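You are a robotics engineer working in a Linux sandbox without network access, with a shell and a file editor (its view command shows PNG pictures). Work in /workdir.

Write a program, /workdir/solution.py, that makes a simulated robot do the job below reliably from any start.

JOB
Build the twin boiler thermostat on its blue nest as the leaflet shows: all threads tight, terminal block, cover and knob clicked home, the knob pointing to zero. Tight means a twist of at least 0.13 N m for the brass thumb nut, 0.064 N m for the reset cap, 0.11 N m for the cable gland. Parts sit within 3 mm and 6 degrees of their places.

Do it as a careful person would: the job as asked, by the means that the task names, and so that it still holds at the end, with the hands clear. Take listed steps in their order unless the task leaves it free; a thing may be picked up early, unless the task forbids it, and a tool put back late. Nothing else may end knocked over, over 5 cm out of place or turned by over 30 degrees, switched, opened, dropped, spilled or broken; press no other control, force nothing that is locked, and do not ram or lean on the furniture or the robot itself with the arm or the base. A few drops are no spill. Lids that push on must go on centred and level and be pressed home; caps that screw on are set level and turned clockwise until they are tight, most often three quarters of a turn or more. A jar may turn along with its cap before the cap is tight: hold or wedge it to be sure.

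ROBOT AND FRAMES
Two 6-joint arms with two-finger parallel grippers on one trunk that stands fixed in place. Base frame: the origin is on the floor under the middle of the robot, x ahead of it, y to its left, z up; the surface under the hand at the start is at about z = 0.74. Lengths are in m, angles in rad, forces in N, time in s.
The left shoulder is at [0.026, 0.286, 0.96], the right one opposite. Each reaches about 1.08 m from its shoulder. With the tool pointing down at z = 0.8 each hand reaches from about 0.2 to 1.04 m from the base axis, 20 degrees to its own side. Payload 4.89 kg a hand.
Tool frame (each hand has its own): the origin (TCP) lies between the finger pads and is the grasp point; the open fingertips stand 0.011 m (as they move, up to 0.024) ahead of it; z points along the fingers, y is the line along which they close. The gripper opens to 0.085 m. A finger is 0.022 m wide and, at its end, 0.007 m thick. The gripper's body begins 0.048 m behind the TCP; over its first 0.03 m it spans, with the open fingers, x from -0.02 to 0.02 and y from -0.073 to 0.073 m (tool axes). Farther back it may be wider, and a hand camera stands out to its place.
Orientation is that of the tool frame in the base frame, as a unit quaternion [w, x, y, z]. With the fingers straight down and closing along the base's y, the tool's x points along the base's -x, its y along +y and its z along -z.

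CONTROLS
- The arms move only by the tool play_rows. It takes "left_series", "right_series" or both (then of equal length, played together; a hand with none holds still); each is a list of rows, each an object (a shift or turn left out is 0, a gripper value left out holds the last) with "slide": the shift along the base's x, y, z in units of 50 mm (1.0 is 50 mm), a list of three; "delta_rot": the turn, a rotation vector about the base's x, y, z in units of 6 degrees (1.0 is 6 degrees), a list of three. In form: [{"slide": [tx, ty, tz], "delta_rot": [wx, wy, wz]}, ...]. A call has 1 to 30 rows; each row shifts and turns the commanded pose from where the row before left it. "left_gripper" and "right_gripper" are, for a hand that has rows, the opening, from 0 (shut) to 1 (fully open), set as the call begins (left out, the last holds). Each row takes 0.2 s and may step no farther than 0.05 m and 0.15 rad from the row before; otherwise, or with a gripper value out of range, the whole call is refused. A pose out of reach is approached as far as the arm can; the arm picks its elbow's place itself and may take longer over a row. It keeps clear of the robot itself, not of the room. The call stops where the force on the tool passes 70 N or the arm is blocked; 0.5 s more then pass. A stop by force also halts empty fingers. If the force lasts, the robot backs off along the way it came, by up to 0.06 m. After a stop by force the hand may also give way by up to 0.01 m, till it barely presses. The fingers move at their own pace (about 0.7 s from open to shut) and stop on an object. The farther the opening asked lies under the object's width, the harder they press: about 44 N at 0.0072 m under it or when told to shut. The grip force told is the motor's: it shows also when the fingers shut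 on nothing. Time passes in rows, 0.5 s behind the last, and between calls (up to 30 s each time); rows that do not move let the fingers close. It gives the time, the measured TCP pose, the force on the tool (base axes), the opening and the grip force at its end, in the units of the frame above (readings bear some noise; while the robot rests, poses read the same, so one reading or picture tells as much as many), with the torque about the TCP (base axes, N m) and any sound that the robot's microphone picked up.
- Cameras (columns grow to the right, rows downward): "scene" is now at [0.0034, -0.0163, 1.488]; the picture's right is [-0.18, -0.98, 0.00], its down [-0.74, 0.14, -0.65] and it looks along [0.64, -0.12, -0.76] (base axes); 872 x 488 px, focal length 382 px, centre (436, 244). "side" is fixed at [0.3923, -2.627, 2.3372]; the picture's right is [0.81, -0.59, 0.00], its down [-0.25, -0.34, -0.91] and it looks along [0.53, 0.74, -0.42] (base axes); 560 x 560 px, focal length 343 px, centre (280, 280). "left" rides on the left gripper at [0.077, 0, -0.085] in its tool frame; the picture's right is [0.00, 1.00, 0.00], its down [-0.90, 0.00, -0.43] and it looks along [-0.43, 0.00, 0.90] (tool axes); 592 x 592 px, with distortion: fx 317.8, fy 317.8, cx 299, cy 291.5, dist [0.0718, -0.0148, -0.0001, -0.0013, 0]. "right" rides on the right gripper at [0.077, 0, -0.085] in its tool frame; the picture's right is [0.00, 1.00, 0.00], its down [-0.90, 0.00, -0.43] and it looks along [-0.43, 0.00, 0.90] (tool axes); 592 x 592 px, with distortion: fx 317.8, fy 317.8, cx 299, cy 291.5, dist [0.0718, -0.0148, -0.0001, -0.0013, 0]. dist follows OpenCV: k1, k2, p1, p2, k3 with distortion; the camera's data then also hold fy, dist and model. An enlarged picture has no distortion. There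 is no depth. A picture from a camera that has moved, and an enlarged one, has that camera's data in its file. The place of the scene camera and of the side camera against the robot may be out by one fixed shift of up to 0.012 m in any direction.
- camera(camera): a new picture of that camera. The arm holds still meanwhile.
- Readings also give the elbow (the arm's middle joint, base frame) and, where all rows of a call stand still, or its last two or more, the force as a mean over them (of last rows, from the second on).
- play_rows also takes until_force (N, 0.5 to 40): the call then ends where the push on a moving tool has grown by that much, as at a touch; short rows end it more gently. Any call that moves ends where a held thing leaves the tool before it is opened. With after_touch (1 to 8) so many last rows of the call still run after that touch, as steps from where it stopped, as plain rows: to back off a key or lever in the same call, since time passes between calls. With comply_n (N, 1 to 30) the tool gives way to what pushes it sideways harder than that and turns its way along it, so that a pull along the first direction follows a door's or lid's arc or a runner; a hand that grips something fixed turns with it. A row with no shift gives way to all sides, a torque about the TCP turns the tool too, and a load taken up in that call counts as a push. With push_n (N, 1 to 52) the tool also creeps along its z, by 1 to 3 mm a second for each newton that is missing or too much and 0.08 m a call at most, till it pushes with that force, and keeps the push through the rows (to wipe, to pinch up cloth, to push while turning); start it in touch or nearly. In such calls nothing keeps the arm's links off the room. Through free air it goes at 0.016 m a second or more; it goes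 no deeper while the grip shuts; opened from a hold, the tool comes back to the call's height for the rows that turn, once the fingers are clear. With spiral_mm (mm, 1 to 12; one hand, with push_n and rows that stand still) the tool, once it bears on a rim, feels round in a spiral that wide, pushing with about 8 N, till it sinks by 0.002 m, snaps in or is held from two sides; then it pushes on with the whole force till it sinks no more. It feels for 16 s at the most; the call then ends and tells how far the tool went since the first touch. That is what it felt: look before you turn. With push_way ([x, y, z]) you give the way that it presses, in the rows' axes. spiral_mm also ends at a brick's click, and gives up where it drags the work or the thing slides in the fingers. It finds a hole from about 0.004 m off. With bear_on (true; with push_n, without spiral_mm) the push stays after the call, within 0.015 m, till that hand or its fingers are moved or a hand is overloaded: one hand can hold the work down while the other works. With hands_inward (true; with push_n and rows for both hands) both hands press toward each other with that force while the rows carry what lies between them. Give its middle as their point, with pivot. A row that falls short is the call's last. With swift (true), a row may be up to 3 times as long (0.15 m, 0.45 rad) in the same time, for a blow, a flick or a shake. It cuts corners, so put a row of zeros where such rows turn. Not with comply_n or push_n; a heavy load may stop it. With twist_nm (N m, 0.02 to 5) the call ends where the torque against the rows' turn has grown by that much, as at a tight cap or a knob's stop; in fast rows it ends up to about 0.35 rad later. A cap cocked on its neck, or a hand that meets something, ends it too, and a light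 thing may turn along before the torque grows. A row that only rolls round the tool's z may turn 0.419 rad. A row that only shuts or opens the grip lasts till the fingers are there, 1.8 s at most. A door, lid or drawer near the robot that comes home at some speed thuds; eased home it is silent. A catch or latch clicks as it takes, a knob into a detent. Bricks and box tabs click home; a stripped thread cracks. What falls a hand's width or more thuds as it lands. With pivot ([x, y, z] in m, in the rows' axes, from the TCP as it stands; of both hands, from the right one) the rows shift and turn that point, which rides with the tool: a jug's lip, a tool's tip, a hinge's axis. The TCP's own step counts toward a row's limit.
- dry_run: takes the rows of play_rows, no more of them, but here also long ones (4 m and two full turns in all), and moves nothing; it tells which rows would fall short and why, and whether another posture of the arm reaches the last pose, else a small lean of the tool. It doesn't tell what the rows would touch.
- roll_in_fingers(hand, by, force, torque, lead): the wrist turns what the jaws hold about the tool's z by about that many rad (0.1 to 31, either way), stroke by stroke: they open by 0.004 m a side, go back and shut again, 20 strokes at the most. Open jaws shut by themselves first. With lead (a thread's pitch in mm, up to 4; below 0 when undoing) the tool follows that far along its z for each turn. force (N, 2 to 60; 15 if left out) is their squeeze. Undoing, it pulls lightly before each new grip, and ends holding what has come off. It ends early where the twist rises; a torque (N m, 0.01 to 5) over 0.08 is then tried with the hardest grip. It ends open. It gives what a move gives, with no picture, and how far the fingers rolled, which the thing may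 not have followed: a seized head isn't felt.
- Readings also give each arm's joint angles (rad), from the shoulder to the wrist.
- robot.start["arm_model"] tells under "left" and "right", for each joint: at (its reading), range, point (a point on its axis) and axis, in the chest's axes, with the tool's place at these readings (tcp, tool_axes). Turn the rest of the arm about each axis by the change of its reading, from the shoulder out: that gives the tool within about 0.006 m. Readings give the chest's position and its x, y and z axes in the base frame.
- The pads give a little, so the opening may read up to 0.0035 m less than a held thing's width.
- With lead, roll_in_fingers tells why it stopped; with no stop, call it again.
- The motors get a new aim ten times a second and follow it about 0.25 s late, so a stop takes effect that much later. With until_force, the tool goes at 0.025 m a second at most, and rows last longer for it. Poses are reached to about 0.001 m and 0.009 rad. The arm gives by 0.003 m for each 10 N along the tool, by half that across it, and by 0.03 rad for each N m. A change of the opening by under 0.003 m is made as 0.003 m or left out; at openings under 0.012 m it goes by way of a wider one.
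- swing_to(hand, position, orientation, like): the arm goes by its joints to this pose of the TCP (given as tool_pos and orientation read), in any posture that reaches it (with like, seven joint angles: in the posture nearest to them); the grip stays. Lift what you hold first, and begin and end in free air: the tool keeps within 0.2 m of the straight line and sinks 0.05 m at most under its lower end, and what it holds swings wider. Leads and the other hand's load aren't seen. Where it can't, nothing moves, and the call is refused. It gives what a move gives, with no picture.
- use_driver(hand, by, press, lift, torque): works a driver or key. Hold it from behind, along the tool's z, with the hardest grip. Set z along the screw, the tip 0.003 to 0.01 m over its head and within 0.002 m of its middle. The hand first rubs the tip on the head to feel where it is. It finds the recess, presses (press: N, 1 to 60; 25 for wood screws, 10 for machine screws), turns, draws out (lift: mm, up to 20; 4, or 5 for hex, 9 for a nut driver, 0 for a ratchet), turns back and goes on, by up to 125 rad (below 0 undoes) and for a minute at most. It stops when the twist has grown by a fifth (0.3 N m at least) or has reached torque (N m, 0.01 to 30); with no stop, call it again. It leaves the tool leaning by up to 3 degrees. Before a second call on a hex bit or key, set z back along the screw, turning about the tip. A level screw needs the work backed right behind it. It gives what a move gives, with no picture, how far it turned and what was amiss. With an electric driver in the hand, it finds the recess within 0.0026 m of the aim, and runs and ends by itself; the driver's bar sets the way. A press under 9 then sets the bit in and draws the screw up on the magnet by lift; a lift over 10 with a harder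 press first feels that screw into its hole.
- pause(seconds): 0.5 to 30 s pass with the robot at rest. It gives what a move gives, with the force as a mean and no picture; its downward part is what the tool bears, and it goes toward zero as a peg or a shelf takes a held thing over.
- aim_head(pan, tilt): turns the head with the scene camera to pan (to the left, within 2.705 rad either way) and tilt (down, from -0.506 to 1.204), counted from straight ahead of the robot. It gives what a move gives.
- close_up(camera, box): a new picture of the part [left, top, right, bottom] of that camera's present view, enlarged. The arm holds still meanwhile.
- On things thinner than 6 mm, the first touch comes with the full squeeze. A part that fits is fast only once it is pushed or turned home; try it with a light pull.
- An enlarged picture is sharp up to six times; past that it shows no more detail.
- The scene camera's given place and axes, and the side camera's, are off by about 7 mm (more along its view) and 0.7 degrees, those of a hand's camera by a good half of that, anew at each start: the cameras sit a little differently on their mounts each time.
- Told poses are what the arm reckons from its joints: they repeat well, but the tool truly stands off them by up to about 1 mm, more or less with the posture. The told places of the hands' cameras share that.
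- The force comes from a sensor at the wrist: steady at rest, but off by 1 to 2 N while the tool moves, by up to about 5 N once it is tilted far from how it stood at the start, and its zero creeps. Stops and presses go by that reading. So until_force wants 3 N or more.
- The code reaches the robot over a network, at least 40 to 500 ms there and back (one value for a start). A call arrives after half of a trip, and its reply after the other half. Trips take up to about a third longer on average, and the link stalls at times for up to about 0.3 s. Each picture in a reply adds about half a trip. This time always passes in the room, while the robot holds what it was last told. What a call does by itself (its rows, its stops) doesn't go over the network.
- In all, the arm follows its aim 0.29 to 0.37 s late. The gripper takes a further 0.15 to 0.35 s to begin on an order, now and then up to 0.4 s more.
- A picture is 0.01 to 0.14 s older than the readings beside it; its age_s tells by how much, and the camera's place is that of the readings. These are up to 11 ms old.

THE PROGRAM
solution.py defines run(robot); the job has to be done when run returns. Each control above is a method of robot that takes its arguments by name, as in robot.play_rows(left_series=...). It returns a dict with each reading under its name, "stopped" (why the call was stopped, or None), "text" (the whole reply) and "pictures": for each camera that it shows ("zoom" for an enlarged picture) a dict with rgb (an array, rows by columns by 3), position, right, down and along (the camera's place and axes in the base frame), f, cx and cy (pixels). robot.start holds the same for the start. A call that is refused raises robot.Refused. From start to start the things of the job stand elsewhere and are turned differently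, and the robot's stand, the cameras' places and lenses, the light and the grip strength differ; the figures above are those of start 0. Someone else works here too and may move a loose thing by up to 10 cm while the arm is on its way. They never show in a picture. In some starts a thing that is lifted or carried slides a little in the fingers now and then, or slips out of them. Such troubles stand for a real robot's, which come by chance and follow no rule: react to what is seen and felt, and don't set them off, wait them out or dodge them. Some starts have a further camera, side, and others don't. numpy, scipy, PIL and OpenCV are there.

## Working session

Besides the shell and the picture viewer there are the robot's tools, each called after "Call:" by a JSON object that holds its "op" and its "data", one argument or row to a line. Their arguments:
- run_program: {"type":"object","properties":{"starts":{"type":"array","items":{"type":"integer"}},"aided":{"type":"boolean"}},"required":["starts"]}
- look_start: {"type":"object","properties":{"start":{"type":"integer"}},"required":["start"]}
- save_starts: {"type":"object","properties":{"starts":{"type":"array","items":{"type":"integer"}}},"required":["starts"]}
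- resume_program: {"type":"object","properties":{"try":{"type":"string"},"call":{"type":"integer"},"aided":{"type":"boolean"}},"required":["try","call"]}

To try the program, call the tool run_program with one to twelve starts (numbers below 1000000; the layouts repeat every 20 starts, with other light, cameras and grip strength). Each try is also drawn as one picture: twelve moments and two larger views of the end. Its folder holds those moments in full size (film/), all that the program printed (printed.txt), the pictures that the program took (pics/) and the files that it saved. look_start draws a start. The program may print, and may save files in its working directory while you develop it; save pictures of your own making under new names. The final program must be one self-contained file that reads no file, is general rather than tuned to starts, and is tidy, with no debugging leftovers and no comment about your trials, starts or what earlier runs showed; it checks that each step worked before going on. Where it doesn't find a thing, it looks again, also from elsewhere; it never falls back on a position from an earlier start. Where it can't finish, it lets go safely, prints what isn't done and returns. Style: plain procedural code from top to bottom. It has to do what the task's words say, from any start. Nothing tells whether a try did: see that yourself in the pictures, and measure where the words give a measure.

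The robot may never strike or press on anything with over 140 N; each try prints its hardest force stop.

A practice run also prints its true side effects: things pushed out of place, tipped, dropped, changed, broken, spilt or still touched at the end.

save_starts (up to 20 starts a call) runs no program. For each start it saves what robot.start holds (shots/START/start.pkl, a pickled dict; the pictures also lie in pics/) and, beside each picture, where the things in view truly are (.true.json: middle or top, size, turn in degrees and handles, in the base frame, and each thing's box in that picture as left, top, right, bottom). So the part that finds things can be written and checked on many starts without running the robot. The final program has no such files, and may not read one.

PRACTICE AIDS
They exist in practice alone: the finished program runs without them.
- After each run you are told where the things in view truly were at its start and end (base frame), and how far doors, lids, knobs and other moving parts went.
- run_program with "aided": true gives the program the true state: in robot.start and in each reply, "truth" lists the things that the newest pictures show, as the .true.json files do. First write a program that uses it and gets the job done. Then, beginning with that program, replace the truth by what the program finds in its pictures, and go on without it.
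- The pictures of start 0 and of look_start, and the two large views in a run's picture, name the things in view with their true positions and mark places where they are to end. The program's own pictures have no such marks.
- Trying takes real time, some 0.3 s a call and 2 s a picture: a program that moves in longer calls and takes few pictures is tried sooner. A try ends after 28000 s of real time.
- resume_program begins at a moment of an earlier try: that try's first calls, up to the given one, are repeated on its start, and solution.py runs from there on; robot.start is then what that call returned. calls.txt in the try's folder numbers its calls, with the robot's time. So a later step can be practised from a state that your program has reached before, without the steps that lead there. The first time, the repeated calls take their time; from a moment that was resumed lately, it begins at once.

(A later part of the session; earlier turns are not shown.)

```bash
cd /workdir && cat src/30_edges.py src/40_arm.py
```

```text
# ---------------------------------------------------------------- fitting models to the edges in pictures


def make_view(picture, camera):
    told = frame(np.column_stack([picture['right'], picture['down'], picture['along']]), picture['position'])
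    return SimpleNamespace(rgb=picture['rgb'], f=picture['f'], centre=np.array([picture['cx'], picture['cy']]) - 0.5,
                           told=told, camera=camera, blockers=[], cache={}, whole=None)


def eye_pose(view):
    return view.told @ MOUNT_ERROR[view.camera]


def pixels(view, local):
    """Pixel places of points given in the camera's frame."""
    return view.centre + view.f * local[..., :2] / np.maximum(local[..., 2:], 1e-3)


def inside(view, uv, margin=2.0):
    return np.all((uv > margin) & (uv < np.array(view.rgb.shape[1::-1]) - 1 - margin), axis=-1)


def lookup(image, uv):
    return cv2.remap(image, np.ascontiguousarray(uv, np.float32), None, cv2.INTER_LINEAR,
                     borderMode=cv2.BORDER_REPLICATE)


def gradients(view, blur):
    """Per pixel, the colour change as a structure tensor (xx - yy, 2 xy, xx + yy), in grey levels per edge."""
    if blur not in view.cache:
        soft = cv2.GaussianBlur(view.rgb.astype(np.float32), (0, 0), blur)
        gain = np.hypot(blur, 1.0) * 2.5 / 8 / np.sqrt((soft.mean(axis=2, keepdims=True) + 30) / 110)
        gx, gy = (cv2.Sobel(soft, cv2.CV_32F, i, 1 - i) * gain for i in (1, 0))
        xx, yy, xy = (gx * gx).mean(axis=2), (gy * gy).mean(axis=2), (gx * gy).mean(axis=2)
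        view.cache[blur] = np.dstack([xx - yy, 2 * xy, xx + yy]).astype(np.float32)
    return view.cache[blur]


def screened(view, model, pose, points, others):
    """Which of the model's points are hidden by itself, by the gripper or by the other things."""
    eye, world, result = eye_pose(view)[:3, 3], apply(pose, points), np.zeros(len(points), bool)
    middle = apply(pose, model.middle) - eye
    for other, place in [(model, pose), *view.blockers, *others]:
        centre = place[:3, :3] @ other.middle + place[:3, 3] - eye
        apart = centre - middle * min(max(centre @ middle / (middle @ middle), 0), 1)
        if apart @ apart < (other.radius + model.radius) ** 2 and not result.all():
            back = inverse(place)
            result[~result] = hidden(other, apply(back, world[~result]), apply(back, eye))
    return result


def unblocked(view, model, pose, points, others):
    """Which of the model's points lie in the picture and are hidden by nothing."""
    seen = inside(view, pixels(view, apply(inverse(eye_pose(view)) @ pose, points)))
    seen[seen] = ~screened(view, model, pose, points[seen], others)
    return seen


def facing_edges(model, eye):
    """The edge samples that are an outline or a sharp crease as seen from the eye (in the model's frame)."""
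    front = np.einsum('nkj,nj->nk', model.faces, eye - model.points) > 0
    return np.flatnonzero((front[:, 0] != front[:, 1]) | (model.sharp & front[:, 0]))


def edge_normals(view, local, points, tangents):
    uv = pixels(view, apply(local, points))
    along = (pixels(view, apply(local, points + 0.1 * MM * tangents)) - uv) / (0.1 * MM)
    return uv, unit(along[:, ::-1] * [1, -1]), np.linalg.norm(along, axis=1)


def match_edges(view, model, pose, reach, others=()):
    """For each visible edge sample, the picture's edges that lie within reach across it."""
    local = inverse(eye_pose(view)) @ pose
    chosen = facing_edges(model, inverse(local)[:3, 3])
    full = model.weights[chosen].sum()
    chosen = chosen[unblocked(view, model, pose, model.points[chosen], others)]
    if len(chosen) < 8:
        return None
    points = model.points[chosen]
    uv, normals, stretch = edge_normals(view, local, points, model.tangents[chosen])
    scale = view.f / apply(local, model.middle)[2]
    step = max(reach * scale / 12, 0.4)
    offsets = np.arange(-13, 14) * step
    tensor = lookup(gradients(view, 0.8 if step < 0.9 else 1.5 if step < 2 else 3.0),
                    uv[:, None] + offsets[None, :, None] * normals[:, None])
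    across = tensor[..., 0] * (normals[:, :1] ** 2 - normals[:, 1:] ** 2) + tensor[..., 1] * 2 * normals[:, :1] * normals[:, 1:]
    profile = np.sqrt(np.maximum(1.8 * across - 0.8 * tensor[..., 2], 0))
    before, middle, after = profile[:, :-2], profile[:, 1:-1], profile[:, 2:]
    peaks = np.where((middle >= before) & (middle > after), middle, 0)
    places = offsets[1:-1] + step * np.clip(0.5 * (after - before) / np.maximum(2 * middle - before - after, 1e-6), -0.5, 0.5)
    best = np.argsort(-peaks, axis=1)[:, :4]
    peaks = np.take_along_axis(peaks, best, axis=1)
    return SimpleNamespace(
        view=view, chosen=chosen, full=full, points=points, normals=normals, scale=scale,
        targets=np.sum(uv * normals, axis=1)[:, None] + np.take_along_axis(places, best, axis=1),
        strength=peaks ** 2 / (peaks ** 2 + 12.0 ** 2) * (0.5 + 0.5 * peaks / (peaks[:, :1] + 1e-6)),
        weights=model.weights[chosen] * np.minimum(stretch / scale, 1))


def across_edges(match, local):
    return np.sum(pixels(match.view, apply(local, match.points)) * match.normals, axis=1)


def assign(match, now, width):
    """Soft assignment of samples to picture edges: the pull on each (m) and how far it is to be trusted."""
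    off = (match.targets - now[:, None]) / match.scale
    liking = match.strength * np.exp(-0.5 * (off / max(width, 0.8 / match.scale)) ** 2)
    total = liking.sum(axis=1)
    return (liking * off).sum(axis=1) / (total + 1e-9), match.weights * total / (total + 0.25), liking.max(axis=1)


def solve(matches, locate, x, spread, width):
    """Gauss-Newton on x, where locate(x, match) is the model's pose in that match's camera and x is about zero +- spread."""
    now = [across_edges(m, locate(x, m)) for m in matches]
    slopes = [np.column_stack([across_edges(m, locate(x + 1e-5 * e, m)) - base for e in np.eye(len(x))]) / (1e-5 * m.scale)
              for m, base in zip(matches, now)]
    change = np.zeros(len(x))
    for share in (1.0, 0.8, 0.65, 0.5, 0.5):
        lhs, rhs = np.diag(1 / spread ** 2), -(x + change) / spread ** 2
        for match, base, slope in zip(matches, now, slopes):
            pull, trust, _ = assign(match, base + slope @ change * match.scale, width * share)
            trust = trust * min(0.25, 40 / match.weights.sum()) / max(0.25 * MM, width * share, 1 / match.scale) ** 2
            lhs += slope.T @ (slope * trust[:, None])
            rhs += slope.T @ (pull * trust)
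        change += np.linalg.solve(lhs, rhs)
    return x + change


def edge_score(matches, locate, width=0.4 * MM):
    """The share of the visible edges that the pictures bear out."""
    found = sum(m.weights @ assign(m, across_edges(m, locate(m)), width)[2] for m in matches)
    return found / max(sum(m.weights.sum() for m in matches), 0.3 * matches[0].full)


def fit_pose(model, pose, views, reach, spread, others=(), axes=None):
    """Refine a pose on the pictures' edges; spread holds the doubt in the given pose along and about the axes."""
    pivot = frame(axes, apply(pose, model.middle))
    tail = inverse(pivot) @ pose
    spread, x = np.asarray(spread, float), np.zeros(6)
    heads = {id(view): inverse(eye_pose(view)) @ pivot for view in views}

    def locate(values, match):
        return heads[id(match.view)] @ twist(values) @ tail

    while True:
        matches = [m for m in (match_edges(v, model, pivot @ twist(x) @ tail, reach, others) for v in views) if m]
        if not matches:
            return pose, 0.0
        x = solve(matches, locate, x, spread, reach / 2.2)
        if reach < 0.8 * MM:
            return pivot @ twist(x) @ tail, edge_score(matches, lambda m: locate(x, m))
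        reach /= 2


# ---------------------------------------------------------------- the arms

SIDE = {'left': 1, 'right': -1}
UPPER_ARM, FOREARM, WRIST_OFFSET, WRIST_DROP, TOOL_LENGTH = 0.425, 0.392, 0.134, 0.1, 0.242
ARM_RADIUS, FULL_GAP = 0.06, 85.0
DOWN = np.diag([-1.0, 1.0, -1.0])
CAMERA_MOUNT = frame(turn([0, -np.radians(25.5), 0]) @ turn([0, 0, np.pi / 2]), (0.077, 0, -0.085))
MOUNT_ERROR = {'scene': np.eye(4), 'left': np.eye(4), 'right': np.eye(4)}

cell = SimpleNamespace(robot=None, reading={}, table=0.74, nest=None, fixtures={}, parts=[], walls=[], held=None,
                       working=None, drift={hand: np.zeros(3) for hand in SIDE})


def arm_base(hand):
    return np.array([0.06, 0.42 * SIDE[hand], 0.96])


def dot(a, b):
    return np.sum(a * b, axis=-1)


def posture(hand, tools):
    """For a stack of tool poses: joint angles, whether the arm gets there, and balls that cover its forearm and wrist."""
    side, x, z = SIDE[hand], tools[:, :3, 0], tools[:, :3, 2]
    wrist = tools[:, :3, 3] - TOOL_LENGTH * z - arm_base(hand)
    reach = np.hypot(wrist[:, 0], wrist[:, 1])
    pan = np.arctan2(wrist[:, 1], wrist[:, 0]) + side * np.arcsin(np.minimum(WRIST_OFFSET / reach, 1))
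    out = np.column_stack([np.cos(pan), np.sin(pan), 0 * pan])
    across = np.cross(UP, out)
    drop = unit(np.cross(z, across))
    knuckle = wrist - WRIST_DROP * drop
    bend = (dot(knuckle, out) ** 2 + knuckle[:, 2] ** 2 - UPPER_ARM ** 2 - FOREARM ** 2) / (2 * UPPER_ARM * FOREARM)
    elbow = np.arccos(np.clip(bend, -1, 1))
    lift = np.arctan2(dot(knuckle, out), knuckle[:, 2]) - np.arctan2(FOREARM * np.sin(elbow), UPPER_ARM + FOREARM * np.cos(elbow))
    pitch, lean = np.arctan2(-drop[:, 2], dot(drop, out)), np.arcsin(np.clip(dot(z, across), -1, 1))
    roll = np.arctan2(dot(np.cross(-drop, x), z), -dot(drop, x))
    able = (bend < 0.95) & (elbow < 2.65) & (reach > 0.25) & (np.abs(roll) < 2.9) & (np.abs(lean) < 1.15) & (np.abs(pitch) < 1.35)
    forearm = out * np.sin(lift + elbow)[:, None] + UP * np.cos(lift + elbow)[:, None]
    balls = [wrist + k * z for k in (-0.01, 0.04, 0.08)] + [knuckle + k * side * across for k in (0, 0.06, 0.135)] \
        + [knuckle + 0.127 * side * across - k * forearm for k in (0.08, 0.16, 0.24)] + [(wrist + knuckle) / 2]
    return np.column_stack([pan, lift, elbow, pitch, lean, roll]), able, np.stack(balls, axis=1) + arm_base(hand)


def tool_axes(joints):
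    """The tool's orientations for a stack of joint angles."""
    angles = np.column_stack([joints[:, 0], joints[:, 3], joints[:, 4], -joints[:, 5]])
    return (Rotation.from_euler('ZYX', angles[:, :3]) * Rotation.from_euler('z', angles[:, 3:])).as_matrix() @ DOWN


def fingertip(gap):
    """How far the fingertips stand ahead of the tool's origin at this opening (mm)."""
    return np.sqrt(57.15 ** 2 - (gap / 2 - 6) ** 2) - 32.95


def gripper_boxes(gap, closed=None):
    """Boxes (x0, x1, y0, y1, z0, z1 in mm) over one half of the gripper, as it closes from gap to closed."""
    closed = gap if closed is None else closed
    inner, outer, tip = closed / 2, gap / 2, max(fingertip(gap), fingertip(closed))
    return np.array([[-11, 11, inner, outer + 7.5, tip - 40, tip],
                     [-8, 8, inner + 7, outer + 14, tip - 40, tip - 5.5],
                     [-15, 15, max(inner - 2, 0), outer + 23, tip - 54, tip - 36],
                     [-19.5, 19.5, max(inner - 12, 0), min(outer + 38, 74), -60, tip - 44],
                     [-15, 15, 20, min(outer + 54, 75), -60, tip - 56],
                     [-20, 20, 0, 75, -102, -48],
                     [-38, 38, 0, 38, -150, -98],
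                     [-58, -35, 0, 22, -120, -82],
                     [30, 66, 0, 12, -140, -100],
                     [64, 99, 0, 17, -122, -84]])


@lru_cache(maxsize=None)
def gripper_shape(gap, count=None):
    return shape(16, *[box(x0, x1, *sorted((s * y0, s * y1)), z0, z1, 'dark')
                       for x0, x1, y0, y1, z0, z1 in gripper_boxes(gap)[:count] for s in (-1, 1)])


def order(name, **arguments):
    """One call to the robot; its readings are kept."""
    reply = getattr(cell.robot, name)(**arguments)
    cell.reading.update({key: value for key, value in reply.items() if key.startswith(tuple(SIDE))})
    return reply


def tool(hand):
    """The tool's pose, brought in line with the place last told for its camera."""
    w, x, y, z = cell.reading[hand + '_orientation']
    return frame(Rotation.from_quat([x, y, z, w]).as_matrix(), cell.reading[hand + '_tool_pos'] + cell.drift[hand])


def finger_gap(hand):
    return cell.reading[hand + '_finger_gap'] / MM


def play(hand, poses, gap=None, **options):
    """Take the tool through these poses, one to a row."""
    poses = [tool(hand)] + list(poses)
    rows = [{'slide': ((b[:3, 3] - a[:3, 3]) / 0.05).tolist(),
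             'delta_rot': (np.degrees(rotvec(b[:3, :3] @ a[:3, :3].T)) / 6).tolist()} for a, b in zip(poses, poses[1:])]
    if gap is not None:
        options[hand + '_gripper'] = float(np.clip(gap / FULL_GAP, 0, 1))
    for first in range(0, len(rows), 30):
        reply = order('play_rows', **{hand + '_series': rows[first:first + 30]}, **options)
        if reply['stopped']:
            break
    return reply


def line(start, goal, step=0.045):
    shift, swing = goal[:3, 3] - start[:3, 3], rotvec(goal[:3, :3] @ start[:3, :3].T)
    count = int(max(np.linalg.norm(shift) / step, np.linalg.norm(swing) / 0.14)) + 1
    return [frame(turn(swing * k) @ start[:3, :3], start[:3, 3] + shift * k) for k in np.arange(1, count + 1) / count]


def move(hand, goal, step=0.045, gap=None, **options):
    return play(hand, line(tool(hand), goal, step), gap, **options)


def set_gap(hand, gap):
    return play(hand, [tool(hand)], gap)


# ---------------------------------------------------------------- travelling over the bench

GRID, GRID_CORNER, GRID_SIZE = 0.005, np.array([-0.2, -1.4]), np.array([400, 560])
LOWEST_FLIGHT = 0.075


def obstacles(*ignored):
    """Everything known to stand on the bench, as (model, pose) pairs."""
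    loose = [(part.kind.model, part.pose) for part in cell.parts
             if part.pose is not None and part is not cell.held and not any(part is other for other in ignored)]
    return list(cell.fixtures.values()) + cell.walls + loose


def grid_index(points):
    index = np.clip(((points[..., :2] - GRID_CORNER) / GRID).astype(int), 0, GRID_SIZE - 1)
    return index[..., 0], index[..., 1]


def skylines(things, margin):
    """Height maps of these things, widened for the hand and for the arm."""
    heights = np.full(GRID_SIZE, cell.table, np.float32)
    for model, pose in things:
        points = apply(pose, model.cloud)
        np.maximum.at(heights, grid_index(points), points[:, 2])
    sizes = [2 * round(width / GRID) + 1 for width in (margin, margin + ARM_RADIUS)]
    return [cv2.dilate(heights, cv2.getStructuringElement(cv2.MORPH_ELLIPSE, (n, n))) for n in sizes]


def hand_points(hand, gap):
    """Points over the gripper and what it holds, in the tool's frame."""
    points = gripper_shape(round(gap)).cloud
    if cell.held is not None and cell.held.hand == hand:
        cloud = cell.held.kind.model.cloud
        points = np.concatenate([points, apply(cell.held.in_hand, cloud[::len(cloud) // 300 + 1])])
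    return points


def lift_needed(hand, poses, points, maps, margin, floor):
    """How far each pose has to rise to clear the height maps by the margin and stay above the floor."""
    balls = posture(hand, poses)[2]
    world = points @ poses[:, :3, :3].transpose(0, 2, 1) + poses[:, None, :3, 3]
    for_hand = np.maximum(maps[0][grid_index(world)] + margin, floor) - world[..., 2]
    for_arm = maps[1][grid_index(balls)] + margin + ARM_RADIUS - balls[..., 2]
    return np.maximum(np.maximum(for_hand.max(axis=1), for_arm.max(axis=1)), 0)


def sweep(hand, start, goal):
    """Poses close together along a straight line, with the wrist's joints turning evenly."""
    first, last = posture(hand, np.array([start, goal]))[0]
    count = int(max(np.linalg.norm(goal[:3, 3] - start[:3, 3]) / 0.012, np.abs(last - first)[[0, 3, 4, 5]].sum() / 0.04)) + 2
    share = np.linspace(0, 1, count)[:, None]
    poses = np.tile(np.eye(4), (count, 1, 1))
    poses[:, :3, :3] = tool_axes(first + share * (last - first))
    poses[:, :3, 3] = start[:3, 3] + share * (goal[:3, 3] - start[:3, 3])
    return poses


def arch(heights):
    """The lowest profile over these heights that has no dip."""
    return np.minimum(np.maximum.accumulate(heights), np.maximum.accumulate(heights[::-1])[::-1])


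def in_rows(poses, step):
    """Thin dense poses out to rows that gather speed and slow down again."""
    turns = np.einsum('nij,nij->n', poses[1:, :3, :3], poses[:-1, :3, :3])
    effort = np.maximum(np.linalg.norm(np.diff(poses[:, :3, 3], axis=0), axis=1) / step,
                        np.arccos(np.clip((turns - 1) / 2, -1, 1)) / 0.14)
    done = np.concatenate([[0], np.cumsum(effort + 1e-9)])
    steps = np.ones(int(done[-1]) + 2)
    steps[[0, -1]] = 0.5
    rows = []
    for place in np.interp(np.cumsum(steps) / steps.sum() * done[-1], done, np.arange(len(poses))):
        index = min(int(place), len(poses) - 2)
        a, b, share = poses[index], poses[index + 1], place - index
        rows.append(frame(turn(share * rotvec(b[:3, :3] @ a[:3, :3].T)) @ a[:3, :3], a[:3, 3] + share * (b[:3, 3] - a[:3, 3])))
    return rows


def route(hand, start, goal, gap):
    """Rows up from start, over everything on the bench, and down to goal; None if there is no way."""
    maps, points = skylines(obstacles(), 0.02), hand_points(hand, gap)
    middle = (start[:3, 3] + goal[:3, 3]) / 2
    nearer = middle - 0.15 * unit((middle - arm_base(hand)) * [1, 1, 0])
    detours = ([], [frame(start[:3, :3], goal[:3, 3])], [frame(goal[:3, :3], start[:3, 3])],
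               [frame(start[:3, :3], nearer), frame(goal[:3, :3], nearer)])
    ways = []
    for detour in detours:
        stops = [start, *detour, goal]
        poses = np.concatenate([sweep(hand, a, b) for a, b in zip(stops, stops[1:])])
        poses[:, 2, 3] = arch(poses[:, 2, 3] + lift_needed(hand, poses, points, maps, 0.02, cell.table + LOWEST_FLIGHT))
        joints, able, _ = posture(hand, poses)
        if (able | (joints[:, 2] > 0.15) & (joints[:, 2] < 2.8) & (np.abs(joints[:, 5]) < 3)).all():
            rows = in_rows(np.concatenate([[start], poses, [goal]]), 0.046)
            ways.append((len(rows) + 60 * poses[:, 2, 3].max(), rows))
            if poses[:, 2, 3].max() < max(start[2, 3], goal[2, 3], cell.table + 0.15) + 0.03:
                break
    return min(ways, key=lambda way: way[0])[1] if ways else None


def park_pose(hand):
    return frame(DOWN, (0.42, 0.62 * SIDE[hand], 1.1))


def travel(hand, goal, gap=None):
    """Bring a hand to goal through free air, with the other hand out of its way. Tells whether it got there."""
    if cell.working not in (None, hand):
        idle, cell.working = cell.working, None
        travel(idle, park_pose(idle))
    cell.working = hand
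    rows = route(hand, tool(hand), goal, max(finger_gap(hand), gap or 0))
    return rows is not None and not play(hand, rows, gap)['stopped']


# ---------------------------------------------------------------- taking pictures


def hand_picture(hand, column, row, half):
    """An enlarged picture of the hand camera's view around this pixel."""
    half = np.clip(half, 49.5, 296)
    column, row = np.clip([column, row], half, 592 - half)
    reply = order('close_up', camera=hand, box=[float(v) for v in (column - half, row - half, column + half, row + half)])
    view = make_view(reply['pictures']['zoom'], hand)
    view.tool = view.told @ inverse(CAMERA_MOUNT)
    cell.drift[hand] = cell.drift[hand] + view.tool[:3, 3] - tool(hand)[:3, 3]
    view.blockers = [(gripper_shape(round(finger_gap(hand)), 6), view.tool)]
    return view


def picture_of(hand, points, margin):
    """An enlarged picture that holds these points and a margin around them."""
    local = apply(inverse(tool(hand) @ CAMERA_MOUNT @ MOUNT_ERROR[hand]), points)
    depth = np.maximum(local[:, 2:], 0.02)
    slopes = np.clip(local[:, :2] / depth, -1, 1)
    uv = (299, 291.5) + 317.8 * slopes * (1 + 0.065 * np.sum(slopes ** 2, axis=1, keepdims=True))
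    low, high = (uv - 317.8 * margin / depth).min(axis=0), (uv + 317.8 * margin / depth).max(axis=0)
    return hand_picture(hand, *(low + high) / 2, (high - low).max() / 2)


def viewpoint(hand, target, distance, heading, slant):
    """The tool pose whose camera sees target from that distance, looking along heading, slant away from straight down."""
    sight = turn([0, 0, heading]) @ [np.sin(slant), 0, -np.cos(slant)]
    right = turn([0, 0, heading]) @ [0, -1, 0]
    axes = np.column_stack([right, np.cross(sight, right), sight]) @ turn([-0.26, 0, 0])
    return frame(axes, target - distance * sight) @ inverse(CAMERA_MOUNT)


def good_viewpoint(hand, target, distance, heading, slant):
    """The first of some viewpoints near the one asked for that the arm gets to without touching anything."""
    changes = [(1, 0, 0, 0), (1, 0, -0.17, 0), (1.15, 0, -0.17, 0), (1, 0.45, -0.1, 0), (1, -0.45, -0.1, 0), (0.88, 0, -0.17, 0),
               (1, 0, -0.17, 0.08), (1, 0.45, -0.1, 0.08), (1, -0.45, -0.1, 0.08), (1.3, 0, -0.3, 0)]
    home = unit((arm_base(hand) - target) * [1, 1, 0])
    poses = np.array([viewpoint(hand, target + nearer * home, distance * scale, heading + swing, slant + tip)
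                      for scale, swing, tip, nearer in changes])
    clear = lift_needed(hand, poses, hand_points(hand, FULL_GAP), skylines(obstacles(), 0.02), 0.02, cell.table + LOWEST_FLIGHT) == 0
    good = np.flatnonzero(posture(hand, poses)[1] & clear)
    return poses[good[0]] if len(good) else None
```

```bash
cd /workdir && cat src/50_find.py src/55_bench.py
```

```text
# ---------------------------------------------------------------- searching pictures for a model

DIRECTIONS = 8
COLOURS = ('blue', 'red', 'green', 'brass', 'copper', 'cream', 'white', 'grey', 'steel', 'dark', 'bench', 'paper')
PALE = ('cream', 'white', 'grey', 'steel', 'dark', 'paper')
CREAM = {camera: np.array([225.0, 215.0, 187.0]) for camera in MOUNT_ERROR}


def edge_maps(view, slack):
    """For each direction of edge, how clearly (in per cent) one runs within slack pixels; shrunk by half the slack."""
    if view.whole is not None:
        lines = cv2.dilate(view.lines, np.ones((slack + 3, slack + 3)))[::slack // 2, ::slack // 2]
        return edge_maps(view.whole, slack) >> lines.astype(np.int8)
    if ('edges', slack) not in view.cache:
        tensor, size, maps = gradients(view, 0.8 if slack <= 2 else 1.5), 2 * slack - 1, []
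        for a in 2 * np.pi * np.arange(DIRECTIONS) / DIRECTIONS:
            power = np.maximum(tensor @ np.float32([1.8 * np.cos(a), 1.8 * np.sin(a), -0.8]), 0)
            clear = cv2.dilate(power / (power + 15 ** 2), np.ones((size, size)))[::slack // 2, ::slack // 2]
            maps.append(cv2.blur(clear, (3, 3)) - 0.5 * cv2.blur(clear, (15, 15)))
        view.cache['edges', slack] = np.array(100 * np.array(maps), np.int8)
    return view.cache['edges', slack]


def ramp(x, zero, one):
    return np.clip((x - zero) / (one - zero), 0, 1)


def colour_maps(view):
    """For each of COLOURS, how much (in per cent) each pixel looks like it; at half size."""
    if 'colours' not in view.cache:
        cream = CREAM[view.camera]
        soft = np.log(cv2.blur(view.rgb, (3, 3))[::2, ::2] / cream.astype(np.float32) + 0.037)
        a, b, light = soft[..., 0] - soft[..., 1], soft[..., 2] - soft[..., 1], soft.mean(axis=2)
        blue = ramp(b - a, 0.35, 0.6)
        neutral = ramp(b, -0.02, 0.05) * ramp(a, 0.15, 0.05) * (1 - blue)
        maps = {'blue': blue,
                'red': ramp(a, 0.3, 0.55) * ramp(b + 0.45 * a, -0.08, 0.06),
                'green': ramp(a + b, -0.6, -0.9) * ramp(a, -0.3, -0.5),
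                'brass': ramp(b, -0.22, -0.4) * ramp(a, -0.2, -0.05) * ramp(a + 0.35 * b, 0.12, 0.02),
                'copper': ramp(a, 0.12, 0.28) * ramp(b + 0.45 * a, 0, -0.1) * ramp(a + 0.35 * b, 0, 0.1),
                'cream': ramp(light, -0.8, -0.45) * ramp(np.abs(a) + np.abs(b), 0.24, 0.14),
                'white': ramp(light, -0.7, -0.35) * ramp(np.abs(a) + np.abs(b - 0.06), 0.24, 0.14),
                'grey': neutral * ramp(light, -1.7, -1.2),
                'steel': neutral,
                'dark': ramp(light, -1.0, -1.4) * ramp(b, -0.1, -0.02) * (1 - blue),
                'bench': ramp(a + b, -0.04, -0.14) * ramp(light, -0.3, -0.6),
                'paper': ramp(a + b, -0.14, -0.04) * ramp(light, -1.3, -0.8)}
        view.cache['colours'] = np.array([100 * maps[colour] for colour in COLOURS], np.int8)
    return view.cache['colours']


def spread_directions(count):
    height, around = 1 - (2 * np.arange(count) + 1) / count, np.pi * (3 - np.sqrt(5)) * np.arange(count)
    return np.column_stack([np.sqrt(1 - height ** 2) * np.cos(around), np.sqrt(1 - height ** 2) * np.sin(around), height])


SIGHTS = spread_directions(200)


def template(model, sight):
    """What shows from one of the standard directions: edge samples with tangents, then surface samples with colours."""
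    if sight not in model.templates:
        eye = model.middle + SIGHTS[sight] * (0.3 + model.radius)
        edges = facing_edges(model, eye)
        edges = edges[~hidden(model, model.points[edges], eye)]
        lengths = np.cumsum(model.weights[edges] * np.linalg.norm(np.cross(model.tangents[edges], SIGHTS[sight]), axis=1))
        edges = edges[np.searchsorted(lengths, (np.arange(120) + 0.5) / 120 * lengths[-1])]
        skin = np.flatnonzero(model.normals @ SIGHTS[sight] > 0.25)
        skin = skin[::len(skin) // 300 + 1]
        skin = skin[~hidden(model, model.skin[skin], eye)]
        skin = skin[np.linspace(0, len(skin) - 1, 60).astype(int)]
        paints = np.argmax(model.colours[skin, None] == COLOURS, axis=1)
        model.templates[sight] = np.block([[model.points[edges].T, model.skin[skin].T],
                                           [model.tangents[edges].T, np.tile(paints, (3, 1))]]).astype(np.float32)
    return model.templates[sight]


def summed(maps, layers, u, v, offsets):
    """Means over each row of samples with the samples moved by each offset, and the share of them that lies in the maps."""
    rows, columns = maps.shape[1:]
    valid = (u > 1) & (u < columns - 2) & (v > 1) & (v < rows - 2)
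    places = np.where(valid, (layers * rows + (v + 0.5).astype(int)) * columns + (u + 0.5).astype(int), -maps.size)
    maps.flat[0] = 0
    sums = [maps.take(places + offset, mode='clip').sum(axis=1, dtype=np.int32) for offset in np.round(offsets).astype(int) @ [1, columns]]
    return np.column_stack(sums) / (100 * u.shape[1]), valid.mean(axis=1, keepdims=True)


def scan(model, poses, views, shifts, slack, stride):
    """How well the model's edges and colours agree with the pictures, for each of the poses under each small shift."""
    sums, counts, n = np.zeros((2, len(poses), len(shifts))), np.zeros((2, len(poses), 1)), 120 // stride
    for view in views:
        local = (inverse(eye_pose(view)) @ poses).astype(np.float32)
        middles = local[:, :3, :3] @ model.middle + local[:, :3, 3]
        near = np.flatnonzero(inside(view, pixels(view, middles), -0.5 * model.radius * view.f / 0.4) & (middles[:, 2] > 0.05))
        if not len(near):
            continue
        rots, middle = local[near, :3, :3], middles[near].mean(axis=0)
        sights, which = np.unique(np.argmin((middles[near, None] @ rots)[:, 0] @ SIGHTS.T, axis=1), return_inverse=True)
        samples = np.array([template(model, sight)[:, ::stride] for sight in sights])[which]
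        points, tangents = rots @ samples[:, :3] + local[near, :3, 3:], rots @ samples[:, 3:, :n]
        x, y = points[:, 0] / points[:, 2], points[:, 1] / points[:, 2]
        across = np.arctan2(x[:, :n] * tangents[:, 2] - tangents[:, 0], tangents[:, 1] - y[:, :n] * tangents[:, 2])
        u, v = x * float(view.f) + float(view.centre[0]), y * float(view.f) + float(view.centre[1])
        offsets = pixels(view, middle + shifts @ eye_pose(view)[:3, :3]) - pixels(view, middle)
        shrink = 2 ** int(np.clip(np.round(np.log2(slack * view.f / middle[2])), 1, 5) - 1)
        bins = np.round(across / np.pi * DIRECTIONS).astype(int) % DIRECTIONS
        results = (summed(edge_maps(view, 2 * shrink), bins, u[:, :n] / shrink, v[:, :n] / shrink, offsets / shrink),
                   summed(colour_maps(view), samples[:, 3, n:].astype(int), u[:, n:] / 2, v[:, n:] / 2, offsets / 2))
        for i, (means, shares) in enumerate(results):
            sums[i, near] += means
            counts[i, near] += shares
    return np.sum(sums / (counts + 0.3) * [[[1.0]], [[0.6]]], axis=0)


def square_of_shifts(radius, step, heights=(0.0,)):
    steps = np.arange(-round(radius / step), round(radius / step) + 1) * step
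    return np.array([(x, y, z) for x in steps for y in steps for z in heights])


def ranked(model, poses, views, slack, shifts=np.zeros((1, 3)), stride=1):
    """Each pose under its best shift, those that agree best with the pictures first."""
    poses = np.array(poses)
    scores = scan(model, poses, views, shifts, slack, stride)
    poses[:, :3, 3] += shifts[scores.argmax(axis=1)]
    return poses[np.argsort(-scores.max(axis=1))]


def best_shift(model, poses, views, radius, step):
    return ranked(model, poses, views, 0.7 * step, square_of_shifts(radius, step))[0]


def share_in_view(view, model, pose):
    local = apply(inverse(eye_pose(view)) @ pose, model.cloud[::len(model.cloud) // 40 + 1])
    return np.mean(inside(view, pixels(view, local)))


def sampled_skin(view, model, pose, others):
    """Pixel places and colours of some of the model's surface samples that this picture shows."""
    local = inverse(eye_pose(view)) @ pose
    skin = np.flatnonzero(dot(model.normals, unit(inverse(local)[:3, 3] - model.skin)) > 0.3)
    skin = skin[::len(skin) // 400 + 1]
    skin = skin[unblocked(view, model, pose, model.skin[skin], others)]
    return pixels(view, apply(local, model.skin[skin])), model.colours[skin]


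def colour_score(model, pose, views, others):
    """How far the pictures show the model's colours where they should be; small patches count for more than their size."""
    sums, counts = np.zeros(len(COLOURS)), np.zeros(len(COLOURS))
    for view in views:
        uv, colours = sampled_skin(view, model, pose, others)
        layers, (columns, rows) = np.argmax(colours[:, None] == COLOURS, axis=1), np.round(uv / 2).astype(int).T
        np.add.at(sums, layers, colour_maps(view)[layers, rows, columns] / 100)
        np.add.at(counts, layers, 1)
    return np.sum(sums / np.sqrt(counts + 1e-9)) / (np.sqrt(counts).sum() + 1)


def unexplained(view, known):
    """The picture with the colours and edges that the known things account for toned down."""
    colours = colour_maps(view)
    taken, lines = np.zeros(colours.shape, np.uint8), np.zeros(view.rgb.shape[:2], np.uint8)
    for model, pose in known + view.blockers:
        local = inverse(eye_pose(view)) @ pose
        middle = apply(local, model.middle)
        if not inside(view, pixels(view, middle), -2 * view.f * model.radius / max(middle[2], 0.05)):
            continue
        for corners, paint in zip(model.slabs, model.paints):
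            hull = cv2.convexHull(np.round(pixels(view, apply(local, corners)) / 2).astype(np.int32))
            cv2.fillConvexPoly(taken[COLOURS.index(paint)], hull, 1)
        uv = pixels(view, apply(local, model.points[facing_edges(model, inverse(local)[:3, 3])]))
        columns, rows = np.round(uv[inside(view, uv)]).astype(int).T
        lines[rows, columns] = 1
    pale, grow = [COLOURS.index(colour) for colour in PALE], 2 * int(view.f / 900 + 1) + 1
    taken[pale] = taken[pale].max(axis=0)
    taken = np.array([cv2.dilate(mask, np.ones((grow, grow))) for mask in taken])
    return SimpleNamespace(**{**vars(view), 'whole': view, 'lines': lines, 'taken': taken,
                              'cache': {'colours': colours >> taken.astype(np.int8)}})


def colour_spots(views, colour, size, heights, low, high):
    """Places over a part of the bench where the pictures agree on this colour."""
    pitch, layer = max(3 * MM, size / 4), COLOURS.index(colour)
    columns, rows = ((high - low) / pitch).astype(int) + 1
    votes = np.zeros((len(heights), rows, columns, 2), np.float32)
    for view in views:
        shown = cv2.dilate(colour_maps(view)[layer] * (1 - view.taken[layer]) / np.float32(100), np.ones((3, 3)))
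        layers = np.dstack([shown, np.maximum(1 - 0.8 * view.taken.max(axis=0), shown)]).astype(np.float32)
        lens = np.array([[view.f, 0, view.centre[0]], [0, view.f, view.centre[1]], [0, 0, 2]])
        for vote, height in zip(votes, heights):
            plane = (inverse(eye_pose(view)) @ cell.nest @ frame(pos=(*low, height)))[:3, [0, 1, 3]] * [pitch, pitch, 1]
            vote += cv2.warpPerspective(layers, lens @ plane, (columns, rows), flags=cv2.INTER_LINEAR | cv2.WARP_INVERSE_MAP)
    agreed = votes[..., 0] / (votes[..., 1] + 0.1 + 0.05 * min(len(views), 10))
    agreed = np.array([cv2.GaussianBlur(level, (0, 0), size / pitch / 3) for level in agreed])
    levels, j, i = np.nonzero(agreed > max(0.2, 0.4 * agreed.max()))
    places, strength = np.column_stack([low[0] + i * pitch, low[1] + j * pitch, heights[levels]]), agreed[levels, j, i]
    spots = []
    while len(places) and len(spots) < np.clip(0.25 / size, 6, 24):
        spots.append(places[strength.argmax()])
        distance = np.linalg.norm(places - spots[-1], axis=1)
        keep = distance > max(6 * MM, size * 0.6)
        places, strength = places[keep], (strength * np.where(distance < 20 * MM + size, 0.88, 1))[keep]
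    return apply(cell.nest, np.reshape(spots, (-1, 3)))


def orientations(kind, anyhow):
    """Ways in which a part of this kind is likely to lie; with anyhow, all ways."""
    model, tilts = kind.model, np.radians(np.arange(0, 181, 3))
    gap = np.clip(model.radius / 7, 3.5 * MM, 12 * MM) * (1.5 if anyhow else 1)
    ups = np.column_stack([np.sin(tilts), 0 * tilts, np.cos(tilts)]) if kind.round else spread_directions(2000)
    leans = np.arccos(np.clip((ups @ kind.rests.T).max(axis=1), -1, 1))
    ups = np.concatenate([kind.rests, ups[np.argsort(leans)][:np.sum(anyhow | (leans < kind.lean))]])
    rots, chosen = np.array([aligning(up, UP) for up in ups]), []
    while len(rots):
        chosen.append(rots[0])
        moves = (rots - rots[0]) @ (model.corners - model.middle)[::len(model.corners) // 60 + 1].T
        rots = rots[np.linalg.norm(moves, axis=1).max(axis=1) > gap]
    spins = np.array([turn(UP * yaw) for yaw in np.linspace(0, 2 * np.pi, round(2 * np.pi * model.radius / gap), endpoint=False)])
    return np.concatenate([spins[:1 if kind.round and abs(rot[2, 2]) > 0.999 else None] @ rot for rot in chosen])


def apart(kind, a, b):
    """The farthest that a corner of the part's box lies from itself between two poses; a round part's roll aside."""
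    corners = np.array([kind.model.low, kind.model.high, kind.model.middle + [0, 0, kind.model.radius / 2]])
    corners = corners * [0, 0, 1] if kind.round else corners
    return np.linalg.norm(apply(a, corners) - apply(b, corners), axis=1).max()


def overlap(model, pose, things):
    """How deep the model reaches into the bench or any of these things."""
    points = apply(pose, model.cloud[::len(model.cloud) // 300 + 1])
    depths = [-clearance(other, apply(inverse(place), points), MM).min() for other, place in things]
    return max([cell.table - points[:, 2].min(), *depths])


def candidates(kind, views, low, high, known, anyhow):
    """Poses in which a part of this kind may lie on a part of the bench, the likeliest first."""
    model, (colour, size, marks) = kind.model, kind.mark
    rots = orientations(kind, anyhow)
    rots, marks = np.repeat(rots, len(marks), axis=0), np.tile(marks, (len(rots), 1))
    drops = dot(rots[:, 2], marks) - np.min(rots[:, 2] @ model.corners.T, axis=1)
    rise, step = 0.085 if anyhow else 0.016, np.clip(size / 5, 2.5 * MM, 5 * MM)
    if colour:
        heights = np.arange(max(drops.min() - size / 4, 2 * MM), drops.max() + rise, max(4 * MM, size / 2))
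        spots = colour_spots(views, colour, size, heights, low, high)
        shifts = square_of_shifts(max(size / 3, step), step, (-step, 0, step))
    else:
        x, y = np.meshgrid(np.arange(low[0], high[0], 9 * MM), np.arange(low[1], high[1], 9 * MM))
        spots = apply(cell.nest, np.column_stack([x.ravel(), y.ravel(), 0 * x.ravel() + drops[0]]))
        rots, drops, shifts = rots[:1], drops[:1], square_of_shifts(3 * MM, 3 * MM, (0, 3 * MM))
    for other, place in known:
        spots = spots[clearance(other, apply(inverse(place), spots), MM) > -MM]
    air = spots[:, None, 2] - cell.table - drops
    i, j = np.nonzero((air > -6 * MM - size / 2) & (air < rise))
    poses = np.tile(np.eye(4), (len(i), 1, 1))
    poses[:, :3, :3], poses[:, :3, 3] = rots[j], spots[i] - dot(rots[j], marks[j, None]) - np.minimum(air[i, j, None], 0) * UP
    if len(poses) * len(shifts) > 25000:
        poses = ranked(model, poses, views, 2.2 * step, stride=3)[:25000 // len(shifts)]
    return ranked(model, poses, views, step, shifts) if len(poses) else []


def views_of(model, pose, views, count=7):
    """The pictures that show most of a thing."""
    shares = np.array([share_in_view(view, model, pose) for view in views])
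    return [views[i] for i in np.argsort(-shares, kind='stable')[:count] if shares[i] > 0.25]


def judged(kind, pose, views, known, reach):
    """The pose fitted to the pictures, and how well they bear it out; zero if they don't."""
    near = views_of(kind.model, pose, views)
    pose, edges = fit_pose(kind.model, pose, near, reach, [0.005] * 3 + [0.15] * 3, known)
    colours = colour_score(kind.model, pose, near, known)
    print('     ', kind.name, round(edges, 2), round(colours, 2), round(overlap(kind.model, pose, known) * 1000, 1)) if DEBUG else 0
    likely = edges > 0.15 and colours > 0.2 and overlap(kind.model, pose, known) < 4 * MM
    return SimpleNamespace(pose=pose, edges=edges, colours=colours, score=(edges + 0.5 * colours) * likely)


def polished(kind, fit, views, known):
    """The best of a fit, of its close neighbours and of the same turned end for end."""
    model, step = kind.model, np.clip(kind.model.radius / 15, MM, 3 * MM)
    pivot, fits = frame(pos=model.middle), [fit]
    wobbles = [np.zeros(3), *(sign * 2.5 * step / model.radius * axis for axis in np.eye(3) for sign in (-1, 1))]
    for flip in kind.flips:
        poses = [fit.pose @ pivot @ frame(turn(flip) @ turn(wobble)) @ inverse(pivot) for wobble in wobbles]
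        shifts = square_of_shifts(3 * step, step, step * np.arange(-2, 3))
        fits.append(judged(kind, ranked(model, poses, views_of(model, fit.pose, views), step, shifts)[0], views, known, 2 * step))
    return max(fits, key=lambda other: other.score)


def search(kind, views, low, high, known, anyhow=False):
    """The fit of a part of this kind that lies on a part of the bench and isn't among the known things, or None."""
    tried, fits = [], []
    for pose in candidates(kind, [unexplained(view, known) for view in views], low, high, known, anyhow)[:1000]:
        if all(apart(kind, pose, other) > 0.6 * kind.model.radius for other in tried):
            tried.append(pose)
            fits.append(judged(kind, pose, views, known, np.clip(kind.model.radius / 6, 3 * MM, 8 * MM)))
            if len(fits) >= (4 if any(fit.score and fit.edges > 0.4 for fit in fits) else 10):
                break
    best = max(fits, key=lambda fit: fit.score, default=None)
    if best and best.score:
        best = polished(kind, best, views, known)
        return best if best.edges > 0.33 else None
    return None


# ---------------------------------------------------------------- the bench and the cameras' true places


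def find_nest(view):
    """The nest's pose from a picture of the whole bench, or None."""
    x, y = np.meshgrid(np.arange(0.2, 1.2, 0.004), np.arange(-0.9, 0.9, 0.004))
    places = np.stack([x, y, np.full_like(x, cell.table + 0.02)], axis=-1)
    uv = pixels(view, apply(inverse(eye_pose(view)), places))
    blue = lookup(colour_maps(view)[COLOURS.index('blue')] / np.float32(100), uv / 2) * inside(view, uv)
    density = cv2.GaussianBlur(blue, (0, 0), 8) - cv2.GaussianBlur(blue, (0, 0), 24)
    for _ in range(3):
        seed = places.reshape(-1, 3)[density.argmax()] - 0.02 * UP
        density[np.linalg.norm(places - seed, axis=-1) < 0.15] = -1
        poses = [frame(turn(UP * yaw), seed) for yaw in np.radians(np.arange(-170, -10, 4))]
        pose = best_shift(NEST, poses, [view], 0.05, 0.005)
        pose, score = fit_pose(NEST, pose, [view], 8 * MM, [0.01, 0.01, 0.0001, 0.001, 0.001, 0.05])
        if score > 0.35:
            return pose
    return None


def set_nest(pose):
    cell.nest = pose
    cell.fixtures = {name: (model, pose @ place) for name, (model, place) in FIXTURES.items()}


def calibrate(hand, views, extra=()):
    """Find where the hand's camera sits on its mount, from its pictures of the fixtures. Gives the nest's pose."""
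    spread = np.array([0.006] * 3 + [0.008] * 3 + [0.02, 0.02, 0.0005, 0.0005, 0.0005, 0.03])

    def locate(x, match):
        return inverse(match.view.told @ twist(x[:6])) @ cell.nest @ twist(x[6:]) @ match.place

    def matched(view, model, place, pose, reach):
        match = match_edges(view, model, pose, reach)
        if match:
            match.place = place
        return match

    matches, x = [], np.zeros(12)
    for view in views:
        if share_in_view(view, NEST, cell.nest) > 0.6:
            pose = best_shift(NEST, [cell.nest], [view], 0.03, 0.003)
            pose, score = fit_pose(NEST, pose, [view], 5 * MM, [0.01] * 3 + [0.02] * 3)
            if score > 0.3:
                matches.append(matched(view, NEST, at(), pose, 0.7 * MM))
    for width in (20, 8, 3, 1.5):
        x = solve(matches, locate, x, spread, width * MM)
    for reach in (4, 2, 1, 0.7):
        MOUNT_ERROR[hand], nest = twist(x[:6]), cell.nest @ twist(x[6:])
        matches = [matched(view, model, place, nest @ place, reach * MM) for view in views for model, place in FIXTURES.values()
                   if share_in_view(view, model, nest @ place) > 0.3]
        matches = [match for match in matches if match]
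        x = solve(matches, locate, x, spread, reach * MM / 2.2)
    MOUNT_ERROR[hand] = twist(x[:6])
    return cell.nest @ twist(x[6:]), edge_score(matches, lambda match: locate(x, match))


def balance(hand, views):
    """Note how the holders' cream looks to this camera."""
    samples = []
    for view in views:
        for model, pose in cell.fixtures.values():
            uv, colours = sampled_skin(view, model, pose, [])
            columns, rows = np.round(uv[colours == 'cream']).astype(int).T
            samples.append(view.rgb[rows, columns].astype(float))
        view.cache.pop('colours', None)
    samples = np.concatenate(samples)
    clear = samples[(samples.max(axis=1) < 250) & (samples.min(axis=1) > 90)]
    if len(clear) > 50:
        CREAM[hand] = np.median(clear / clear[:, 1:2], axis=0) * np.median(samples[:, 1])


def find_leaflet(views):
    """The pose of the leaflet's stand."""
    pose = cell.nest @ at(0, 245)
    for x, y, yaw in ((20, 8, 2.5), (4, 2, 0.5)):
        poses = [pose @ at(i * x, j * y, 0, np.radians(k * yaw)) for i in range(-10, 11) for j in range(-8, 9) for k in range(-8, 9)]
        pose = ranked(LEAFLET_FOOT, poses, views, y * MM, stride=2)[0]
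    return ranked(LEAFLET, [pose @ at(x) for x in range(-48, 49, 3)], views, 5 * MM)[0]
```

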